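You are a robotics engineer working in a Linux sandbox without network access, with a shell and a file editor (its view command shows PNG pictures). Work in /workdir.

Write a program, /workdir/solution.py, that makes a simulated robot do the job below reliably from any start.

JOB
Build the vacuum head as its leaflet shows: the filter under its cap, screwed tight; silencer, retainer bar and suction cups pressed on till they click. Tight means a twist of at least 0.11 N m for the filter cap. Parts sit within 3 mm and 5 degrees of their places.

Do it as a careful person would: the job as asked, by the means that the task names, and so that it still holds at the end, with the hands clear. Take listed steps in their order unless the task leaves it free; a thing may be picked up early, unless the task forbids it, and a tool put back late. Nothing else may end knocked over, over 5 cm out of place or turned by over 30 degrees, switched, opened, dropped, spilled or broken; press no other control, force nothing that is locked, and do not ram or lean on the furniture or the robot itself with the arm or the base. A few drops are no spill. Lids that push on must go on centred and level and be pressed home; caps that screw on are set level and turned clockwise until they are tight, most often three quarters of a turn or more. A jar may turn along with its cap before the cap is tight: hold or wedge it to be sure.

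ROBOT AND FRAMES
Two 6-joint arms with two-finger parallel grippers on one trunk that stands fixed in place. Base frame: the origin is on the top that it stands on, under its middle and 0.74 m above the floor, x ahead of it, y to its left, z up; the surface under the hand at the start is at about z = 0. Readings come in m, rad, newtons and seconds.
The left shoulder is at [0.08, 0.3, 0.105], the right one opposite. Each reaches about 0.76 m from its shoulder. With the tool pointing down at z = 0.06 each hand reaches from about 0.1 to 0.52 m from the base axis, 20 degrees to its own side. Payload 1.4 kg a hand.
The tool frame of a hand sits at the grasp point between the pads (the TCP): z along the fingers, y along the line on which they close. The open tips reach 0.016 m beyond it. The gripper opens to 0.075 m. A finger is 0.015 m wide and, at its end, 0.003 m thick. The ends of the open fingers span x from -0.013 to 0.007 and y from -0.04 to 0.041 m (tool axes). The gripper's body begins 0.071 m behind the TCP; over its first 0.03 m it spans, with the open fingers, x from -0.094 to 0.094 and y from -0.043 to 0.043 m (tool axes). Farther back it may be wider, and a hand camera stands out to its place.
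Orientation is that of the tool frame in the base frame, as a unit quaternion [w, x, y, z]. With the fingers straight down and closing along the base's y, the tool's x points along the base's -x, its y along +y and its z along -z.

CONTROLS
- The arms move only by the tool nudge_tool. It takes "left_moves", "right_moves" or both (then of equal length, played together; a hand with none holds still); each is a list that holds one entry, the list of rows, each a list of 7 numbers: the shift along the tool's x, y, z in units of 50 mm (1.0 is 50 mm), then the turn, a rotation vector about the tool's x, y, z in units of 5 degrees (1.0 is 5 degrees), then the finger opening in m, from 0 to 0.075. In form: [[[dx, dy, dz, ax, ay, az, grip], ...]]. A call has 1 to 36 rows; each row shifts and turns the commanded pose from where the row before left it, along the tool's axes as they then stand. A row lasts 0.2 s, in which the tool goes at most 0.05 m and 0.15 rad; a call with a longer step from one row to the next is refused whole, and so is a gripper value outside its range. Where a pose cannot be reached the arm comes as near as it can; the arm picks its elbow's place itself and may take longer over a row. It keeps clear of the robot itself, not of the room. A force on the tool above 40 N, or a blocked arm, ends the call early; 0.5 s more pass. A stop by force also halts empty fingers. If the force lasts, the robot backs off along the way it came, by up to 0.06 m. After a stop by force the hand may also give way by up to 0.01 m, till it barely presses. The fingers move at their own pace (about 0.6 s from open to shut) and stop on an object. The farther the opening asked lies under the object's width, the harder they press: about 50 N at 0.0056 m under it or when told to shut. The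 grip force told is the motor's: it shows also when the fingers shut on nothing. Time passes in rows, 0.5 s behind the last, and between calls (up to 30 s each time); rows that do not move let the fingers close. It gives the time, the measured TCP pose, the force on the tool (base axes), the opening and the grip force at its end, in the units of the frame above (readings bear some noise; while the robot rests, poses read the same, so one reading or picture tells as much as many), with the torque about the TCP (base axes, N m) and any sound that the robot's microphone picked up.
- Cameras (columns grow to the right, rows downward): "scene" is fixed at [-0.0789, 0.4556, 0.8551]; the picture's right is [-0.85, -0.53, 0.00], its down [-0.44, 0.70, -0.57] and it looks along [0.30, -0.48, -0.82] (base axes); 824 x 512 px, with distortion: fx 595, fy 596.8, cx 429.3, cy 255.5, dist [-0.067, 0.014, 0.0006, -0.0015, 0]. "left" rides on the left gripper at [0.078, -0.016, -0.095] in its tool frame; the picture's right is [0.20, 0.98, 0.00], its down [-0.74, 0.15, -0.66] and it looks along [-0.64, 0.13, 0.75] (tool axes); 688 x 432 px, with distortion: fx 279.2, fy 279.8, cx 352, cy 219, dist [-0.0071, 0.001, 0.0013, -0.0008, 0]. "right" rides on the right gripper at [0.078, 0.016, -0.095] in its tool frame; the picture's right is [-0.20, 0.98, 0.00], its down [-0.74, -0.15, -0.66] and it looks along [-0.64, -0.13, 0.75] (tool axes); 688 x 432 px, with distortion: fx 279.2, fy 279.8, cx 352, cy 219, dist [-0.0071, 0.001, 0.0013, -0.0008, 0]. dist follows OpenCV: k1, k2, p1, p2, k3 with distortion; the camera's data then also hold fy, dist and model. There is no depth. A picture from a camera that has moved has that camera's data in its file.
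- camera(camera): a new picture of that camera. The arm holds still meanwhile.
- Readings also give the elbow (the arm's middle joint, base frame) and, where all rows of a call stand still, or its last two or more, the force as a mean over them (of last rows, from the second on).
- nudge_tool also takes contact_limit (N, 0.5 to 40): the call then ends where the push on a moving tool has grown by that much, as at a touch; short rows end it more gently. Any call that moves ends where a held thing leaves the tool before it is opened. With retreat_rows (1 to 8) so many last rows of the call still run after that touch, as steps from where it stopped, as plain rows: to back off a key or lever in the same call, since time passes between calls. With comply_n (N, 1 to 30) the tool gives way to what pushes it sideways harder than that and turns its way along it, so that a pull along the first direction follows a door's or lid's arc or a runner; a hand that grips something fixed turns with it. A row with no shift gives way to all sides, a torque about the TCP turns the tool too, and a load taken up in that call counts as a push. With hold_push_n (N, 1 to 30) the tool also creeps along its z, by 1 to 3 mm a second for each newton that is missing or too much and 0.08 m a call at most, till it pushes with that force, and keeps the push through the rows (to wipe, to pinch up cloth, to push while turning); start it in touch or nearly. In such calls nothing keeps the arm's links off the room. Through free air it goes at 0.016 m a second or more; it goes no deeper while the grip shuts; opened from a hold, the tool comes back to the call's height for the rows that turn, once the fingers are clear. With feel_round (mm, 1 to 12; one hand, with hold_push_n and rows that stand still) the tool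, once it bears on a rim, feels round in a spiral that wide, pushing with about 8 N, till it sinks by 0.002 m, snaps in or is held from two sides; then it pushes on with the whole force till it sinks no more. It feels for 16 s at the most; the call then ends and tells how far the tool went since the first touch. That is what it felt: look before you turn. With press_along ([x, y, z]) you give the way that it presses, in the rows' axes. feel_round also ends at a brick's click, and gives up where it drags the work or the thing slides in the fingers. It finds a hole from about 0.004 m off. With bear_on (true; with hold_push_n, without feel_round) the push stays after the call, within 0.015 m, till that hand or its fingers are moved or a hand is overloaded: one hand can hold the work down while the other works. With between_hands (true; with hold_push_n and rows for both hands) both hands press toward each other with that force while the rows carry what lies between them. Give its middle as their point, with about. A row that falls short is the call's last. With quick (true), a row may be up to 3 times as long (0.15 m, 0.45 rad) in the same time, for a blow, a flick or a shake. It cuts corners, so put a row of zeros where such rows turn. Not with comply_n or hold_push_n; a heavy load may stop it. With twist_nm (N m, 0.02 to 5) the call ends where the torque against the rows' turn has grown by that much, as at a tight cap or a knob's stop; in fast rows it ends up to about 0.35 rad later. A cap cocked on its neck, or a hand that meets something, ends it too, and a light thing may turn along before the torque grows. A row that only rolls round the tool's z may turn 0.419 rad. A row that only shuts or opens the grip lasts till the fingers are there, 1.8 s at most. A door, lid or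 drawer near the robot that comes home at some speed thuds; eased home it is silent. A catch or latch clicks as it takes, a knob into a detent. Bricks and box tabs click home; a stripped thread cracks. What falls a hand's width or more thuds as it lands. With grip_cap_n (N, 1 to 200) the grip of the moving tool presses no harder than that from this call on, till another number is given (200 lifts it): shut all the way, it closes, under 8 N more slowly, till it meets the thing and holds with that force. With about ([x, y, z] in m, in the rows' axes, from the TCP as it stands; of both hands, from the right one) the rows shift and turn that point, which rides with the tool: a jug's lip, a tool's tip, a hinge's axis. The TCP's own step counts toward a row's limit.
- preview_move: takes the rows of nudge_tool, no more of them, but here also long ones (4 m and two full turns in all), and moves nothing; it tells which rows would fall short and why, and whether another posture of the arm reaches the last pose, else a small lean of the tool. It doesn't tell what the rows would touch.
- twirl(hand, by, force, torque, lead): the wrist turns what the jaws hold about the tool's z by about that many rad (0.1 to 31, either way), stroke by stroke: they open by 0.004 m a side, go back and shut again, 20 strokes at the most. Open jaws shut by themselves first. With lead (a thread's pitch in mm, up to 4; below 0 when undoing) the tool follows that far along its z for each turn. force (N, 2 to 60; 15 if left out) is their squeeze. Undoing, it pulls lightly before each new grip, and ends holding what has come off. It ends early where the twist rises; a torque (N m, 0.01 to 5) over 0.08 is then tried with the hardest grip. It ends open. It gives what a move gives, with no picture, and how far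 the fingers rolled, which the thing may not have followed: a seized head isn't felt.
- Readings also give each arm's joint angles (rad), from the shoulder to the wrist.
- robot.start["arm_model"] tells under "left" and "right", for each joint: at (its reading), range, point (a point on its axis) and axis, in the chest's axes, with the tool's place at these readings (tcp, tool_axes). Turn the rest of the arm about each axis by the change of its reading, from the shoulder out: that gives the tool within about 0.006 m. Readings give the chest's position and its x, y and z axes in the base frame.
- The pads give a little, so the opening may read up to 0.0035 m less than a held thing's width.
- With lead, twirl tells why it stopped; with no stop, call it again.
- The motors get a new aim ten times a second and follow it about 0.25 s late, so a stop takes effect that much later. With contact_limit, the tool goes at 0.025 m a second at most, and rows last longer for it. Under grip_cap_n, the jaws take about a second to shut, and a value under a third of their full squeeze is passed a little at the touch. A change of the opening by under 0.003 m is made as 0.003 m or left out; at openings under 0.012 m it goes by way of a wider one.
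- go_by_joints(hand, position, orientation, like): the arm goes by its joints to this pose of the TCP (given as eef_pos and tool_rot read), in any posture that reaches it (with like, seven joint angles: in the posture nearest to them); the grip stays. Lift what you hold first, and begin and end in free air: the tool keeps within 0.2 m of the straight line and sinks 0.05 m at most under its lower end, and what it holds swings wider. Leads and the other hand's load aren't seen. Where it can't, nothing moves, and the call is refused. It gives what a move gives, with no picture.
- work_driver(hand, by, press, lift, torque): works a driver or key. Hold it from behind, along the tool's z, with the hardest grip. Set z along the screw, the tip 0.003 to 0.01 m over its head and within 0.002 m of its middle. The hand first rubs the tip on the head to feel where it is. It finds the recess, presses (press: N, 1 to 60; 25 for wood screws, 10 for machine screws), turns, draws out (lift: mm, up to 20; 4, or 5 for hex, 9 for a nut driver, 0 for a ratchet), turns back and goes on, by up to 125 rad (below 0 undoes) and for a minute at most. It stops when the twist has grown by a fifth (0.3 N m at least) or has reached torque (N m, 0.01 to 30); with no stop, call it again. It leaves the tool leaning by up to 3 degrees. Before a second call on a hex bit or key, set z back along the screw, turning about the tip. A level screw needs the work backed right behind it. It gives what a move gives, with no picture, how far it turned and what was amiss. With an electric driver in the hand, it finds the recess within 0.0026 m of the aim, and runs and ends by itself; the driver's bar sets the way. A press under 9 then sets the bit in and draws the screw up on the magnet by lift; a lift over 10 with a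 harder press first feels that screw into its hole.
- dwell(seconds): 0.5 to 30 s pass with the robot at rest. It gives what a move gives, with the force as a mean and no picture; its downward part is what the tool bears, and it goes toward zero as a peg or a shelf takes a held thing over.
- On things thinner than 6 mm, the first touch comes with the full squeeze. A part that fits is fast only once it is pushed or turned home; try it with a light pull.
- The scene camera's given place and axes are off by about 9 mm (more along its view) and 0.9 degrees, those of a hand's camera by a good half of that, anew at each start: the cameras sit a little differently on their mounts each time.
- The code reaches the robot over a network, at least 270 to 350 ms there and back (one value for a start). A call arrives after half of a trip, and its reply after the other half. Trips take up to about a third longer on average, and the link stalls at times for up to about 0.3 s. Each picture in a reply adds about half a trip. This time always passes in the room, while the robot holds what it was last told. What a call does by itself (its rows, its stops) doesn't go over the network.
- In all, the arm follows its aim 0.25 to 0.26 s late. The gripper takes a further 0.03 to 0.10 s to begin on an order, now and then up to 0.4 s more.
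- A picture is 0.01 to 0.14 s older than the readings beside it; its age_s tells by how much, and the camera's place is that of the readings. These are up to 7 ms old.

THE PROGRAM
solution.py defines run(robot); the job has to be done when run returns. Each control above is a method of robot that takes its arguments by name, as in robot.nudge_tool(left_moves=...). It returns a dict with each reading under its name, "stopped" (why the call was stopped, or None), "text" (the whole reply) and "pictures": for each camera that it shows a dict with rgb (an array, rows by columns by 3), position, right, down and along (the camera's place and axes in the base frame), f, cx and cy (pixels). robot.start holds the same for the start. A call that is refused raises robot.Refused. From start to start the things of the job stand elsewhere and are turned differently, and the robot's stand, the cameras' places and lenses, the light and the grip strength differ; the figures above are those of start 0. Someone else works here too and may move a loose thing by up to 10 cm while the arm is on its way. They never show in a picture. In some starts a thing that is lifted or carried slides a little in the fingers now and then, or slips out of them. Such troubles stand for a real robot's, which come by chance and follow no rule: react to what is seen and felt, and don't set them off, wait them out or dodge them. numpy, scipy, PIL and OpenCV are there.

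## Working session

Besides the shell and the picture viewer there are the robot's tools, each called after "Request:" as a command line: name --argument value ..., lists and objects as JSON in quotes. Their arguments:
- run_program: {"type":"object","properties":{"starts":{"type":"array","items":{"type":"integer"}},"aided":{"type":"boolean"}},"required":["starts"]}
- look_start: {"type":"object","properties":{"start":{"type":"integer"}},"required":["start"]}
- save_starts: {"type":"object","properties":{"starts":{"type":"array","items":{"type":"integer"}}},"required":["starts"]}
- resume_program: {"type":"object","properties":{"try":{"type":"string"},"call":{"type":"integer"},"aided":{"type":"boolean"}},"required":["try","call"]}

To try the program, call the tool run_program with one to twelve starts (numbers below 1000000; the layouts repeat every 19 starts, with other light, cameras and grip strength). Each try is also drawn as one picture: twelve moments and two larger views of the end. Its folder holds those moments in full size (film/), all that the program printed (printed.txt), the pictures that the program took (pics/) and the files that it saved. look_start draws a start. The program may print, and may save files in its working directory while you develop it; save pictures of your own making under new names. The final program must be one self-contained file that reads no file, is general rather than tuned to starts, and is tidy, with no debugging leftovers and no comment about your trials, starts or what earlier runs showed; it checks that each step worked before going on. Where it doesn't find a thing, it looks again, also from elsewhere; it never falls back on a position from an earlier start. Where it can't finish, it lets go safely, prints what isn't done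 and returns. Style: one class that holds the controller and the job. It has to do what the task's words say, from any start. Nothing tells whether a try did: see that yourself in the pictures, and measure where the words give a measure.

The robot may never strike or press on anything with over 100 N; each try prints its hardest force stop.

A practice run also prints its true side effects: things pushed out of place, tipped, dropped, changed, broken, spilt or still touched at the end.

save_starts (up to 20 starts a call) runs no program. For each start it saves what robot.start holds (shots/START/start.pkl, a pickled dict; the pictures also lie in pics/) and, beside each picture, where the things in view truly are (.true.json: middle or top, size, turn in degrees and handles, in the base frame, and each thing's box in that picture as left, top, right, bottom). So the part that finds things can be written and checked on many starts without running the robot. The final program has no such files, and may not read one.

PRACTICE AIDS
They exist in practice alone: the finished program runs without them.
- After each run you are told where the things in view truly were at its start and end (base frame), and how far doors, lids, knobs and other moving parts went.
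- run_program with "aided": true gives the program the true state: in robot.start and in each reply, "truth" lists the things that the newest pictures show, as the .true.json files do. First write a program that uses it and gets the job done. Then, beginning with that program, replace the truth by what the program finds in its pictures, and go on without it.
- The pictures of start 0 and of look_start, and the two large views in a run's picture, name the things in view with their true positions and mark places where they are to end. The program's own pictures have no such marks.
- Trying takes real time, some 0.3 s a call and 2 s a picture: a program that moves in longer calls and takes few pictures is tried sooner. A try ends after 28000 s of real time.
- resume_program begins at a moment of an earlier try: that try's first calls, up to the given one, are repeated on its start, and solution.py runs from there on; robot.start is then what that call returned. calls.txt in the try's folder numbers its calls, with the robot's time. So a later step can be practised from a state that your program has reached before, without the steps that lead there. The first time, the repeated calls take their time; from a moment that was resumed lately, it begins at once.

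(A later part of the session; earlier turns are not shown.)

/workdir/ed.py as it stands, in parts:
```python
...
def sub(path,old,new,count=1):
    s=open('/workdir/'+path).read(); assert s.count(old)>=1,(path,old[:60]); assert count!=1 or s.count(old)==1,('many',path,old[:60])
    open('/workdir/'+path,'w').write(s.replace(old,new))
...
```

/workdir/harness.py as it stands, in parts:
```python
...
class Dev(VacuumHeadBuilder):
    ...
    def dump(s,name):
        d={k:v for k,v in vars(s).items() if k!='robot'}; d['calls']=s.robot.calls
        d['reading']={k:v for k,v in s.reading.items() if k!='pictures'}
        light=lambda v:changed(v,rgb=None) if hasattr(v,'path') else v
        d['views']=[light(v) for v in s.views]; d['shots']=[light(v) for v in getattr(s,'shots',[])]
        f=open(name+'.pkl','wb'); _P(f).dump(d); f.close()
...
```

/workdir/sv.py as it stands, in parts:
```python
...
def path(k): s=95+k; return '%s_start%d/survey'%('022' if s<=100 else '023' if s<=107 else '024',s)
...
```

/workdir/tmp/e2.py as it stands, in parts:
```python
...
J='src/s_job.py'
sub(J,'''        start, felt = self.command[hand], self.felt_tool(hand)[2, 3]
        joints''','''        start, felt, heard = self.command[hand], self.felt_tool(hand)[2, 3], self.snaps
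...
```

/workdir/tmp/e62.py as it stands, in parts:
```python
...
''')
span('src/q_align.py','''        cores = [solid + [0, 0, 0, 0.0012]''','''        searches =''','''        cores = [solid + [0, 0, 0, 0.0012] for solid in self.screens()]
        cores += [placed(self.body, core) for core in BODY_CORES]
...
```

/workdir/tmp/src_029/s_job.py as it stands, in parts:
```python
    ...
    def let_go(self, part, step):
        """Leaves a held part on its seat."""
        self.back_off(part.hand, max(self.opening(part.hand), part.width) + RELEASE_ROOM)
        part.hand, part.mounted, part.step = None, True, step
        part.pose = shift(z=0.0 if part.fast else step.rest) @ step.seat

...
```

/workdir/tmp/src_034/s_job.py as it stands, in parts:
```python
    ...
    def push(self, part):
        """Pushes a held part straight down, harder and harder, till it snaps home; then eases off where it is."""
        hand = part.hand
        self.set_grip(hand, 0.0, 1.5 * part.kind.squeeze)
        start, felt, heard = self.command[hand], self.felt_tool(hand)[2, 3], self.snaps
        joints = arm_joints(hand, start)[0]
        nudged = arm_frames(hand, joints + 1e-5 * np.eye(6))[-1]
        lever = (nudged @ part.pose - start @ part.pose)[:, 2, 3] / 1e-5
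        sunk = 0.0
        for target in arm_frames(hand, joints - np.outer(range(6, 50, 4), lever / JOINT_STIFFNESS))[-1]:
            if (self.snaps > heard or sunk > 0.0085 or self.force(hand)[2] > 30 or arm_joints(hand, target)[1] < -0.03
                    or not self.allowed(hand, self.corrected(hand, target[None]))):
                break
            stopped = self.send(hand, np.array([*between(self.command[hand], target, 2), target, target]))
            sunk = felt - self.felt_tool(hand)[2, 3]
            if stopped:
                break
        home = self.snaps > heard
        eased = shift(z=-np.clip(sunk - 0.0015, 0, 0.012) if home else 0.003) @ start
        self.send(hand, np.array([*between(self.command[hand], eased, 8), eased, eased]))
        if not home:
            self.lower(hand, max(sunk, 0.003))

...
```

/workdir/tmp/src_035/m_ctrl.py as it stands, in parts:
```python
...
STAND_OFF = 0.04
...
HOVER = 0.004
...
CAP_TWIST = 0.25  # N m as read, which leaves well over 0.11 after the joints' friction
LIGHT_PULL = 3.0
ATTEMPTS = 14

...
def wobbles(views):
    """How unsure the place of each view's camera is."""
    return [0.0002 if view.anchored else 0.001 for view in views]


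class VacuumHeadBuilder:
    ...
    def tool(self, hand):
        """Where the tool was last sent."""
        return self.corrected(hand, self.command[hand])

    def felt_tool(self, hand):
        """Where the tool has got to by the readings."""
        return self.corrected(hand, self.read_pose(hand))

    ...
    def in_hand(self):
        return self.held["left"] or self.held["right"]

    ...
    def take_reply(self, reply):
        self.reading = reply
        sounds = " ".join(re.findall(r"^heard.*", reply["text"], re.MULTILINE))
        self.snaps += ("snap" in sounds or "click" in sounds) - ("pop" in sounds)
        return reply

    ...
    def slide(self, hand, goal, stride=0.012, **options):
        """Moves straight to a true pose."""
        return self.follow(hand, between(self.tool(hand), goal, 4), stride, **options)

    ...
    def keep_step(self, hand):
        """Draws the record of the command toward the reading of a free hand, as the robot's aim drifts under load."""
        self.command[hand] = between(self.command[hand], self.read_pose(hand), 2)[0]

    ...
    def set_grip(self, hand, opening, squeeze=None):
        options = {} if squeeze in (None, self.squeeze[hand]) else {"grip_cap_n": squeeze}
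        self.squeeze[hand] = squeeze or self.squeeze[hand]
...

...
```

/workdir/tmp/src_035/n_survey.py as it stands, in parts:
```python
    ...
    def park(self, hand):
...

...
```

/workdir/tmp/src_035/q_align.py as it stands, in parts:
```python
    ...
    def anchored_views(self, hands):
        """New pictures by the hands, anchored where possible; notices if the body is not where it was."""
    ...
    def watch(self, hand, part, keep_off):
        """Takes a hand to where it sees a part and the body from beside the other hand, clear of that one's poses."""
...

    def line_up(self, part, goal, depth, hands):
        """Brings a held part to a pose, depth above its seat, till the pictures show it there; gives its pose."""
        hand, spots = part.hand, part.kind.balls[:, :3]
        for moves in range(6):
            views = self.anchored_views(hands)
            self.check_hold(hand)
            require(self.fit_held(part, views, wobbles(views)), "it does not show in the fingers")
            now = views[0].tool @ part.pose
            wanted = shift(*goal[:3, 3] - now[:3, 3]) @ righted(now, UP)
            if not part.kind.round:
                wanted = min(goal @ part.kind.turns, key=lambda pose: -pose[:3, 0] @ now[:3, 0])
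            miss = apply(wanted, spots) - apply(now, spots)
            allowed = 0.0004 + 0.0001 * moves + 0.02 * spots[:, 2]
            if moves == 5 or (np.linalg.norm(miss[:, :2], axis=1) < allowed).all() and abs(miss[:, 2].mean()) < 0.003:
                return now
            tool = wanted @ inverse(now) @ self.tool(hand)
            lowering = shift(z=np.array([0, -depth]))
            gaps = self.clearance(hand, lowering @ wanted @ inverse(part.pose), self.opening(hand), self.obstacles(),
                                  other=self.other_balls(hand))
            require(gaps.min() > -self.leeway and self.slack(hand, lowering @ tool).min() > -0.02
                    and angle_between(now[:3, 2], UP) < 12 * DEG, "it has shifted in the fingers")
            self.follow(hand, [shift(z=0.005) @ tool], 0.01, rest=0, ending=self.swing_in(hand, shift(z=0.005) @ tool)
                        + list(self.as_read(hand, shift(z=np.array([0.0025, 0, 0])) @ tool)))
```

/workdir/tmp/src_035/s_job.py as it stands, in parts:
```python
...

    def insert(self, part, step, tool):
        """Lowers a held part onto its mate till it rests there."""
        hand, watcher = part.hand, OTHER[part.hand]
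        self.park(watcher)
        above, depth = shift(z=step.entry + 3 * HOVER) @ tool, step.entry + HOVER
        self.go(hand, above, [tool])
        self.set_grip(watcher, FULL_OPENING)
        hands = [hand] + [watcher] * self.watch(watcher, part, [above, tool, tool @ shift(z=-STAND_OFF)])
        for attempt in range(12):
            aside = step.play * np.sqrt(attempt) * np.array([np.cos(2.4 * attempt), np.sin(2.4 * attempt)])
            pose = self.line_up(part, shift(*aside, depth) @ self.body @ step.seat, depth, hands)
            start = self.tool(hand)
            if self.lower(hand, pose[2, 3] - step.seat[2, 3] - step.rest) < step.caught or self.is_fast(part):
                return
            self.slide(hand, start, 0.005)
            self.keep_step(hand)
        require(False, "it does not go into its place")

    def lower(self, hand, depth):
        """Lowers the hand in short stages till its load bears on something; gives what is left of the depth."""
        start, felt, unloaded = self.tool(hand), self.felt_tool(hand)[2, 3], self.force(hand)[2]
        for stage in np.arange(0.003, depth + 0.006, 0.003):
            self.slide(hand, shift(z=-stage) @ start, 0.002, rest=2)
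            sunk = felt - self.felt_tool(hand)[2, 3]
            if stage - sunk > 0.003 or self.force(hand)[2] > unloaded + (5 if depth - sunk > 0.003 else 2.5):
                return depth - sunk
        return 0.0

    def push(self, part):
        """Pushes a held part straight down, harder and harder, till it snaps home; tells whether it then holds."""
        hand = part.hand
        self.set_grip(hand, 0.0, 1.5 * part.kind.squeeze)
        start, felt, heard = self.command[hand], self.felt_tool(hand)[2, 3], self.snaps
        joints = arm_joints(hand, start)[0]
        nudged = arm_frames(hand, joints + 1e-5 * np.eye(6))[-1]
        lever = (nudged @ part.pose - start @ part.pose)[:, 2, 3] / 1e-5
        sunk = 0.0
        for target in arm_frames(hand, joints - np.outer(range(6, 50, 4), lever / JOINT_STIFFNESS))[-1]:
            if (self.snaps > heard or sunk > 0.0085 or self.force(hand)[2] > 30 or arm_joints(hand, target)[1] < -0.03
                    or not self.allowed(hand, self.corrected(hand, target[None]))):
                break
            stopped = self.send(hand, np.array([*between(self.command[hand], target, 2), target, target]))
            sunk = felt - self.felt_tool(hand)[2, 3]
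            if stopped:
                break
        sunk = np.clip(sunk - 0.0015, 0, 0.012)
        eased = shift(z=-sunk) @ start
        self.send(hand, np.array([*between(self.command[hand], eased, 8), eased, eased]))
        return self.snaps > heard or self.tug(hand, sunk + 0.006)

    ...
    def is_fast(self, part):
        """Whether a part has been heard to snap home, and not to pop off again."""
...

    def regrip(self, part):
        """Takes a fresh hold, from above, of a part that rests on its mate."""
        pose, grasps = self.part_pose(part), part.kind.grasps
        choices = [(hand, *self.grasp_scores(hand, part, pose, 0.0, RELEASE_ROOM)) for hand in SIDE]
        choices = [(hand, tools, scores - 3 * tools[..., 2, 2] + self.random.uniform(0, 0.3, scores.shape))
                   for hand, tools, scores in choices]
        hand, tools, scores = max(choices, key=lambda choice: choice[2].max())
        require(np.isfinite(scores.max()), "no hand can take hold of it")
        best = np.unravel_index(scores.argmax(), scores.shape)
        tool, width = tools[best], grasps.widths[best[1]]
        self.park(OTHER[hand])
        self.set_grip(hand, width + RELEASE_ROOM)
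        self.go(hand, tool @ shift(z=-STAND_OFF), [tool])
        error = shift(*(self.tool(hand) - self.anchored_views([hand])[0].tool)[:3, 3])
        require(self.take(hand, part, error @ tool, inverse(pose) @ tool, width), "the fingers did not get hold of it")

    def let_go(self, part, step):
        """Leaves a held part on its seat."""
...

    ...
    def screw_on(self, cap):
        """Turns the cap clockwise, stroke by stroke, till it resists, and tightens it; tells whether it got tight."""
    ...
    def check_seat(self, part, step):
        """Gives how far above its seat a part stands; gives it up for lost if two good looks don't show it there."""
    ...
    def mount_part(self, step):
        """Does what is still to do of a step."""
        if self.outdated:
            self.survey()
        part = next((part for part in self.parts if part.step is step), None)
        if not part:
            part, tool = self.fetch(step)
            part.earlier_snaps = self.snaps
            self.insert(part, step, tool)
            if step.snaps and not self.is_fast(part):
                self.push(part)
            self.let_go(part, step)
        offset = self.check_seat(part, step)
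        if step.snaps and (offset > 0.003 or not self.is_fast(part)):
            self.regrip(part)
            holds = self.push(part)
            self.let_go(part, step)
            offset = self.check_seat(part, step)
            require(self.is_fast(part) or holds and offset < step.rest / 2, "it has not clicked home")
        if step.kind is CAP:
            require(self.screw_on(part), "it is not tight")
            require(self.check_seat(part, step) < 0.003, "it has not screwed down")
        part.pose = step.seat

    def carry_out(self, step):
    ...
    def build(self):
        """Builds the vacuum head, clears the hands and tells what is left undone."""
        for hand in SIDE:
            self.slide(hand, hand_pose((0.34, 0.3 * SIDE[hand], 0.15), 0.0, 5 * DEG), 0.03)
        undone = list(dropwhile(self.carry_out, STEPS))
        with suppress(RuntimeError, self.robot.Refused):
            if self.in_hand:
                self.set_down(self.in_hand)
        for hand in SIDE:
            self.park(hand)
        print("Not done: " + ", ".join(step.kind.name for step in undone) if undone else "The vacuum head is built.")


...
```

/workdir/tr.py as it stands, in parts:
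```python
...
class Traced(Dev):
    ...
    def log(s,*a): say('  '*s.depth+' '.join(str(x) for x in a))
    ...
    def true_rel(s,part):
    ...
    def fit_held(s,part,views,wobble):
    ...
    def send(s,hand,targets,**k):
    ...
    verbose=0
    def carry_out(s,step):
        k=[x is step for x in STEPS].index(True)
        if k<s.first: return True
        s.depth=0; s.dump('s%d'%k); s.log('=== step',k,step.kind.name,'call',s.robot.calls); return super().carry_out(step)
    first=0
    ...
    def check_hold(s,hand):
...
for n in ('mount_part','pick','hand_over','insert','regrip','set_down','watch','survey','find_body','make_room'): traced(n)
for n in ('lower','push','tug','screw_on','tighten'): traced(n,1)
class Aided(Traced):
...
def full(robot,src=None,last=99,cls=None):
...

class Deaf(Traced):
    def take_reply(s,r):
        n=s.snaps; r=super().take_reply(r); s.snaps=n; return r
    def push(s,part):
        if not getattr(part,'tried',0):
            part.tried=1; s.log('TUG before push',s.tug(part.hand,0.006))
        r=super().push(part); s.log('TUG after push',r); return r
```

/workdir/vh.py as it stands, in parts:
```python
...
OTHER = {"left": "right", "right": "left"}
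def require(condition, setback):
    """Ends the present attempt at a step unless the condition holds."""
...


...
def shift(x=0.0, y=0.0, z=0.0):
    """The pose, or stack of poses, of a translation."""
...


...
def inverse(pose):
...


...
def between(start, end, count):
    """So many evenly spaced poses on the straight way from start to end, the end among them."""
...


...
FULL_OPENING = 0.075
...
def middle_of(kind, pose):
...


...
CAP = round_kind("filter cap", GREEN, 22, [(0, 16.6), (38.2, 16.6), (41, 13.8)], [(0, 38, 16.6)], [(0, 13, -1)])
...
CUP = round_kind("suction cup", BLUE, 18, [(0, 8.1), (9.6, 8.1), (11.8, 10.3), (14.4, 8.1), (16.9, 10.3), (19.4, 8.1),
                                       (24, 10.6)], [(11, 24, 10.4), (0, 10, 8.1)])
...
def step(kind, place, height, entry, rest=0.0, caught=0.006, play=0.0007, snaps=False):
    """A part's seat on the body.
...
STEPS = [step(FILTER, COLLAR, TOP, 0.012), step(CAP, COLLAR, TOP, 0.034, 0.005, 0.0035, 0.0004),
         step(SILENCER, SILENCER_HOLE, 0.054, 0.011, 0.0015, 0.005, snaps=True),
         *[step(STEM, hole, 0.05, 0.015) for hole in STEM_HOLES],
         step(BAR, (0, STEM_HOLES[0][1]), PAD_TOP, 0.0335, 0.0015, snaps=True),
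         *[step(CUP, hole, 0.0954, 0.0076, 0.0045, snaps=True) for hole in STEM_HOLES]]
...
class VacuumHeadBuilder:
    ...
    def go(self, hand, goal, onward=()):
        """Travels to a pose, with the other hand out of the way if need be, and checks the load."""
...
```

```bash
cd /workdir; grep -n 'mounted=\|snaps\|is_fast' src/*.py | cut -c1-170; cat src/o_map.py; bash lg.sh 035_start227 170 | grep -B6 -A10 -E '^  SETBACK' | head -70
```

```text
src/e_parts.py:103:def step(kind, place, height, entry, rest=0.0, caught=0.006, play=0.0007, snaps=False):
src/e_parts.py:109:    return Record(kind=kind, seat=shift(*place, height), entry=entry, rest=rest, caught=caught, play=play, snaps=snaps)
src/e_parts.py:113:         step(SILENCER, SILENCER_HOLE, 0.054, 0.011, 0.0015, 0.005, snaps=True),
src/e_parts.py:115:         step(BAR, (0, STEM_HOLES[0][1]), PAD_TOP, 0.0335, 0.0015, snaps=True),
src/e_parts.py:116:         *[step(CUP, hole, 0.0954, 0.0076, 0.0045, snaps=True) for hole in STEM_HOLES]]
src/m_ctrl.py:48:        self.snaps = self.setbacks = 0
src/m_ctrl.py:215:        self.snaps += ("snap" in sounds or "click" in sounds) - ("pop" in sounds)
src/o_map.py:35:                self.parts += [Record(kind=kind, pose=frame @ pose, hand=None, mounted=False, step=None)
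src/s_job.py:16:            if self.lower(hand, pose[2, 3] - step.seat[2, 3] - step.rest) < step.caught or self.is_fast(part):
src/s_job.py:33:        """Pushes a held part straight down, harder and harder, till it snaps home; tells whether it then holds."""
src/s_job.py:36:        start, felt, heard = self.command[hand], self.felt_tool(hand)[2, 3], self.snaps
src/s_job.py:42:            if (self.snaps > heard or sunk > 0.0085 or self.force(hand)[2] > 30 or arm_joints(hand, target)[1] < -0.03
src/s_job.py:52:        return self.snaps > heard or self.tug(hand, sunk + 0.006)
src/s_job.py:65:    def is_fast(self, part):
src/s_job.py:67:        return self.snaps > part.earlier_snaps
src/s_job.py:89:        part.pose = shift(z=0.0 if self.is_fast(part) else step.rest) @ step.seat
src/s_job.py:179:            part.earlier_snaps = self.snaps
src/s_job.py:181:            if step.snaps and not self.is_fast(part):
src/s_job.py:185:        if step.snaps and (offset > 0.003 or not self.is_fast(part)):
src/s_job.py:190:            require(self.is_fast(part) or holds and offset < step.rest / 2, "it has not clicked home")

    def map_bench(self, views):
        """Finds the leaflets, the shirts, the boards and all loose parts in the views."""
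        self.parts = [part for part in self.parts if part.hand or part.mounted]
        self.boards, self.cloth = [], []
        views = [shades for hand in SIDE
                 for shades in with_shades([self.part_view(view) for view in views if view.hand == hand])]
        votes = vote(views)
        self.leaflets = find_leaflets(votes)
        self.cloth = find_cloth(votes, self.leaflets)
        solids = [self.leaflets, *self.cloth, *[placed(self.body, solid) for solid in BODY_SOLIDS]]
        self.boards = find_boards(votes, views, solids)
        solids += [placed(board.pose, solid) for board in self.boards for solid in (*board.kind.solids, LABEL)]
        for offset in SEARCH_SHIFTS:
            shirts = [] if offset[2] else [solid - [0, 0, 0, 0.003] for solid in self.cloth]
            if len(self.parts) < len(STEPS):
                self.seek_parts(views, solids + BASES, [self.leaflets, *shirts], shift(*offset))

    def seek_parts(self, views, solids, masks, frame):
        """Adds the missing parts that rest on a frame's floor outside the solids and show beside the masks."""
        back = inverse(frame)

        def in_frame(screens):
            screens = [placed(back, solid) for solid in screens]
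            return [changed(view, pose=back @ view.pose,
                            blockers=[placed(back, solid) for solid in view.blockers] + screens) for view in views]

        votes = vote(in_frame(masks + self.part_solids()))
        for kind in (BAR, CAP, CUP, STEM, SILENCER, FILTER):
            missing = sum(step.kind is kind for step in STEPS) - sum(part.kind is kind for part in self.parts)
            if missing:
                share = carved(votes[kind.name], [placed(back, solid) for solid in solids + self.part_solids()], 0.001)
                poses = find_parts(kind, share, in_frame(self.screens()), missing,
                                   lambda pose: self.doubt(kind, frame @ pose))
                self.parts += [Record(kind=kind, pose=frame @ pose, hand=None, mounted=False, step=None)
                               for pose in poses]

    def doubt(self, kind, pose):
        """What speaks against a part lying so: it would sink in or float, may be a shirt's fold, or was not there."""
        balls, bench = move_balls(pose, kind.balls), self.obstacles()
        floors = [bench.solids[0], *[placed(board.pose, SLAB) for board in self.boards]]
        support = min(solid_gap(balls, bench.solids), ball_gap(balls, bench.balls))
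        folds = sum(kind is STEM and solid_gap(balls, [shirt]) < -0.006 for shirt in self.cloth)
        misses = sum(np.linalg.norm(middle_of(kind, pose) - blank) < 0.015 for blank in self.blanks)
        return (solid_gap(balls, floors) < -0.006 or support > 0.01) + 0.3 * folds + 0.2 * misses

    def loose_parts(self, kind):
        """The parts of a kind that lie about; looks over the bench anew, and then farther afield, if need be."""
        def known():
            return [part for part in self.parts if part.kind is kind and not part.mounted and not part.hand]

        if self.outdated:
            self.survey()
        if not known():
            self.survey(wide=True)
        require(known(), "it is nowhere to be seen")
        return known()

    def forget(self, part):
        self.parts = [other for other in self.parts if other is not part]
        self.outdated = True
  seat offset -0.0003 [True, True] q ['q0.92/93', 'q0.96/112', 'q0.74/103'] true [ 13.3 -30.9  76. ] tilt 0
=== step 6 stem call 580
  #580 t1026 cpu116 pick stem right T[ 0 10  4] 0.0098 0.0120
    #583 no travel right T[137 130  60]
    #583 no travel right T[137 130  60]
    SETBACK the way is blocked
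  SETBACK the way is blocked
  #583 t1037 cpu116 make_room stem
    SETBACK no hand can get at it
  SETBACK no hand can get at it
  #583 t1037 cpu116 survey
    #655 t1144 cpu118 find_body L22
    map 2 2 bar cup cup cup cup tem
  #655 t1144 cpu138 pick stem left T[ 0 10 -1] 0.0098 0.0120
    take left True w 8.8 of 9.8 N 32.4 err [ 0.2 -0.5 -0.4] tilt 8 h 20 q0.79/87
  #665 t1186 cpu138 hand_over stem stem
    held 2 [False, False] d [-3.2 -0.5 -1.2] ang 0.8 q0.92/92 at [-128.2  169.    93.8] true [-128.5  167.9   93. ] tilt 42
    take right True w 10.8 of 12.0 N 28.8 err [0.3 0.1 0.8] tilt 55 h 103 q0.93/72
    lined 3 [True, True] q0.90/106 miss [ 0.4 -0.1  0.5] at [ 41.6 -30.8  95.9] true [ 41.6 -30.3  95. ] tilt 0
      -> -0.0008
--
=== step 10 suction cup call 841
  #841 t1489 cpu169 pick suction cup left T[-1  2 23] 0.0208 0.0120
    take left True w 14.6 of 20.8 N 14.7 err [-1.   0.7 -0.9] tilt 30 h 33 q1.00/60
    #851 no travel left T[154  44 138]
    #851 no travel left T[154  44 138]
    SETBACK the way is blocked
  SETBACK the way is blocked
  #851 t1512 cpu174 hand_over suction cup suction cup
    held 2 [False, False] d [-4.1  0.2 -2.6] ang 1.9 q0.12/88 at [-104.3  -74.1  217.3] true [-104.8  -73.8  217. ] tilt 100
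    take right True w 16.0 of 16.2 N 14.9 err [-0.8 -0.2  0.4] tilt 80 h 220 q0.75/28
  #863 t1548 cpu177 hand_over suction cup suction cup
    held 2 [False, False] d [-0.1  0.5 -0.1] ang 3.9 q0.13/105 at [-114.8   16.8  187.4] true [-114.9   16.1  187. ] tilt 85
    take left True w 15.8 of 20.8 N 14.0 err [ 0.   0.3 -0.3] tilt 62 h 194 q0.71/45
    lined 1 [True, True] q0.90/67 miss [-0.2 -0.4  1.5] at [ 14.3 -30.7 120.5] true [ 14.3 -31.  120. ] tilt 0
      -> -0.0004
  #892 t1612 cpu185 push suction cup
    #901 !! ['heard: snap'] None
```

```bash
cd /workdir; cat > tmp/e65.py <<'EOF'
from ed import *
p='src/s_job.py'
s=open(p).read()
a=s.index('    def insert('); b=s.index('    def lower(')
s=s[:a]+'''    def insert(self, part, step, tool):
        """Lowers a held part onto its mate till it rests there, and pushes it home if it is of a kind that snaps."""
        hand, watcher = part.hand, OTHER[part.hand]
        self.park(watcher)
        above, depth = shift(z=step.entry + 3 * HOVER) @ tool, step.entry + HOVER
        self.go(hand, above, [tool])
        self.set_grip(watcher, FULL_OPENING)
        hands = [hand] + [watcher] * self.watch(watcher, part, [above, tool, tool @ shift(z=-STAND_OFF)])
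        part.fast = False
        for attempt in range(12):
            aside = step.play * np.sqrt(attempt) * np.array([np.cos(2.4 * attempt), np.sin(2.4 * attempt)])
            pose = self.line_up(part, shift(*aside, depth) @ self.body @ step.seat, depth, hands)
            start = self.tool(hand)
            caught = self.lower(hand, pose[2, 3] - step.seat[2, 3] - step.rest) < step.caught
            if caught and step.snaps and not part.fast:
                self.push(part)
                caught = part.fast or self.see_held(part, hands)[2, 3] < step.seat[2, 3] + 0.003
            if caught or part.fast:
                return
            self.slide(hand, start, 0.005)
            self.keep_step(hand)
        require(False, "it does not go into its place")

'''+s[b:]
a=s.index('        sunk = np.clip(sunk - 0.0015'); b=s.index('    def regrip(')
s=s[:a]+'''        eased = shift(z=-np.clip(sunk - 0.0015, 0, 0.012)) @ start
        self.send(hand, np.array([*between(self.command[hand], eased, 8), eased, eased]))

'''+s[b:]
open(p,'w').write(s)
sub(p,"till it snaps home; tells whether it then holds.","till it snaps home; then eases off where it is.")
sub(p,"start, felt, heard = self.command[hand], self.felt_tool(hand)[2, 3], self.snaps","start, felt = self.command[hand], self.felt_tool(hand)[2, 3]")
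sub(p,"(self.snaps > heard or sunk","(part.fast or sunk")
sub(p,"0.0 if self.is_fast(part) else step.rest","0.0 if part.fast else step.rest")
s=open(p).read()
a=s.index('            part.earlier_snaps = self.snaps'); b=s.index('    def carry_out(')
s=s[:a]+'''            self.insert(part, step, tool)
            self.let_go(part, step)
        offset = self.check_seat(part, step)
        if step.snaps and (offset > 0.003 or not part.fast):
            part.fast = False
            self.regrip(part)
            self.push(part)
            self.let_go(part, step)
            part.fast |= self.check_seat(part, step) < step.rest / 2
            require(part.fast, "it has not clicked home")
        if step.kind is CAP:
            require(self.screw_on(part), "it is not tight")
            require(self.check_seat(part, step) < 0.003, "it has not screwed down")
        part.pose = step.seat

'''+s[b:]
open(p,'w').write(s)
sub(p,'''        undone = list(dropwhile(self.carry_out, STEPS))
''','''        undone = list(dropwhile(self.carry_out, STEPS)) or [
            step for step in STEPS if step.kind is CUP and not self.carry_out(step)]
''')
sub(p,'''"""Builds the vacuum head, clears the hands and tells what is left undone."""''','''"""Builds the vacuum head, makes sure that all cups are still on, clears the hands and tells what is undone."""''')
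p='src/m_ctrl.py'
sub(p,"LIGHT_PULL = 3.0\n","")
sub(p,"self.snaps = self.setbacks = 0","self.setbacks = 0")
sub(p,'''        self.reading = reply
        sounds = " ".join(re.findall(r"^heard.*", reply["text"], re.MULTILINE))
        self.snaps += ("snap" in sounds or "click" in sounds) - ("pop" in sounds)
''','''        """Keeps the readings, and notes whether the part in hand was heard to snap home or to pop off."""
        self.reading = reply
        sounds = re.findall("snap|click|pop", " ".join(re.findall("^heard.*", reply["text"], re.MULTILINE)))
        if sounds and self.in_hand:
            self.in_hand.fast = sounds[-1] != "pop"
''')
sub('src/o_map.py',"hand=None, mounted=False, step=None)","hand=None, mounted=False, fast=False, step=None)")
p='src/q_align.py'
sub(p,'''    def line_up(self''','''    def see_held(self, part, hands):
        """Where new pictures by the hands, the holding one first, show a held part."""
        views = self.anchored_views(hands)
        self.check_hold(part.hand)
        require(self.fit_held(part, views, wobbles(views)), "it does not show in the fingers")
        return views[0].tool @ part.pose

    def line_up(self''')
sub(p,'''            views = self.anchored_views(hands)
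            self.check_hold(hand)
            require(self.fit_held(part, views, wobbles(views)), "it does not show in the fingers")
            now = views[0].tool @ part.pose
''','''            now = self.see_held(part, hands)
''')
p='tr.py'
sub(p,"'lower','push','tug',","'lower','push',")
s=open(p).read()
s=s[:s.index('class Deaf')]+'''class Deaf(Traced):
    def take_reply(s,r):
        p=s.in_hand; f=p.fast if p else 0; r=super().take_reply(r)
        if p: p.fast=f
        return r
    def see_held(s,part,hands):
        P=super().see_held(part,hands)
        if not getattr(s,'lining',0): s.log('SEEN',(middle_of(part.kind,inverse(s.body)@P)*1000).round(1),s.true_rel(part))
        return P
'''
s=s.replace("s.depth=0; s.dump('s%d'%k);","s.depth=0; os.path.exists('s%d.pkl'%k) or s.dump('s%d'%k);")
open(p,'w').write(s)
EOF
PYTHONPATH=. python3 tmp/e65.py; python3 build.py; awk 'length>120' vh.py; grep -n 'class Record' -A8 vh.py; grep -n 'Record' vh.py | head -3; cat src/n_survey.py
```

```text
10:from types import SimpleNamespace as Record
32:    return Record(**{**vars(record), **changes})
210:NO_FIT = Record(pose=np.eye(4), information=np.zeros((6, 6)), quality=0.0, count=0)
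    def look_from(self, hand, poses):
        """Takes a picture from the first of the poses to which there is a way, and keeps it; None if there is none."""
        if not any(self.travel(hand, pose) for pose in poses):
            return None
        self.views.append(self.photograph(hand))
        return self.views[-1]

    def park(self, hand):
        pose = hand_pose((0.22, 0.42 * SIDE[hand], 0.17), 0.4 * SIDE[hand], 10 * DEG)
        return row_size(self.tool(hand), pose, 0.02) < 1 or self.travel(hand, pose)

    def sight_body(self, view):
        """Uses a view for the calibration if the body shows well in it."""
        return self.note_sighting(view, self.track_body(view))

    def find_body(self, views):
        """Finds the body in the views, near its last place or else anywhere, and calibrates with them."""
        for find, enough in ((self.track_body, 70), (self.search_body, 150))[not self.body_places:]:
            fit = max(map(find, views), key=lambda fit: (fit.quality > 0.65) * fit.quality * min(fit.count, 300))
            if fit.quality > 0.65 and fit.count > enough:
                break
        else:
            require(False, "the body is nowhere to be seen")
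        self.body_places.append(level(fit.pose, 0.0))
        for _ in range(3):
            views = [view for view in views if not self.sight_body(view)]
            if self.sightings:
                self.calibrate()

    def circle_body(self, hand):
        """Looks at the body with many postures of the arm, which shows the errors of its joints."""
        centre = self.body[:3, 3] + TOP * UP
        bearing = np.arctan2(centre[1] - SHOULDER[1] * SIDE[hand], centre[0] - SHOULDER[0])
        for pitch, swing, roll, distance in CIRCLING:
            aim = hand_pose(centre, bearing + swing * DEG, pitch * DEG) @ turn("z", roll * DEG)
            poses = np.array([aim @ shift(x, y, -distance - back) for back in (0, 0.02, -0.02)
                              for x, y in ((0.03, 0), (0.06, 0), (0.03, 0.04), (0.03, -0.04), (0.0, 0))])
            gaps = self.clearance(hand, poses, FULL_OPENING, self.obstacles(), other=self.other_balls(hand))
            poses = poses[(self.slack(hand, poses) > 0.03) & (gaps > 0.025) & (poses[:, 2, 3] > 0.11)]
            view = self.look_from(hand, poses[:1])
            if view is not None and self.sight_body(view):
                self.calibrate()

    def survey(self, wide=False):
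        """Looks over the bench with both hands, calibrates them and finds what is on it."""
        first, spots = not self.body_places, np.array(SURVEY + SURVEY_BEHIND * wide)
        spots += [0.015, 0.015, 0.005, 12, 4] * self.random.uniform(-1, 1, spots.shape) * bool(self.views)
        self.views = []
        for hand, side in SIDE.items():
            if self.views or not first:
                self.park(OTHER[hand])
            if not self.held[hand]:
                self.set_grip(hand, FULL_OPENING)
            views = [self.look_from(hand, [hand_pose((x, y * side, z - sink), heading * side * DEG, pitch * DEG)
                                           for sink in (0, 0.015, 0.03)]) for x, y, z, heading, pitch in spots]
            require(any(views), "the way is blocked")
            if first:
                self.fit_mount(hand, [view for view in views if view])
        for view in self.views:
            self.locate(view)
        self.find_body(self.views)
        for hand in ("right", "left")[:2 * first]:
            self.park(OTHER[hand])
            self.circle_body(hand)
        self.map_bench(self.views)
        self.outdated = False
```

```bash
cd /workdir; cat > solution.py <<'EOF'
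import sys, os; sys.path.insert(0,'/workdir')
from tr import *
def run(robot): full(robot,cls=Deaf if os.getcwd()[-3:] in ('230','239') else None)
EOF
rm -rf tmp/src_036; cp -r src tmp/src_036
python3 -c "import tr"; python3 -m pyflakes vh.py 2>&1 | head; df -h /workdir | tail -1; du -sh runs
```

```text
python3.13: No module named pyflakes
/dev/vda        252G   11G   71G  14% /
9.1G	runs
```

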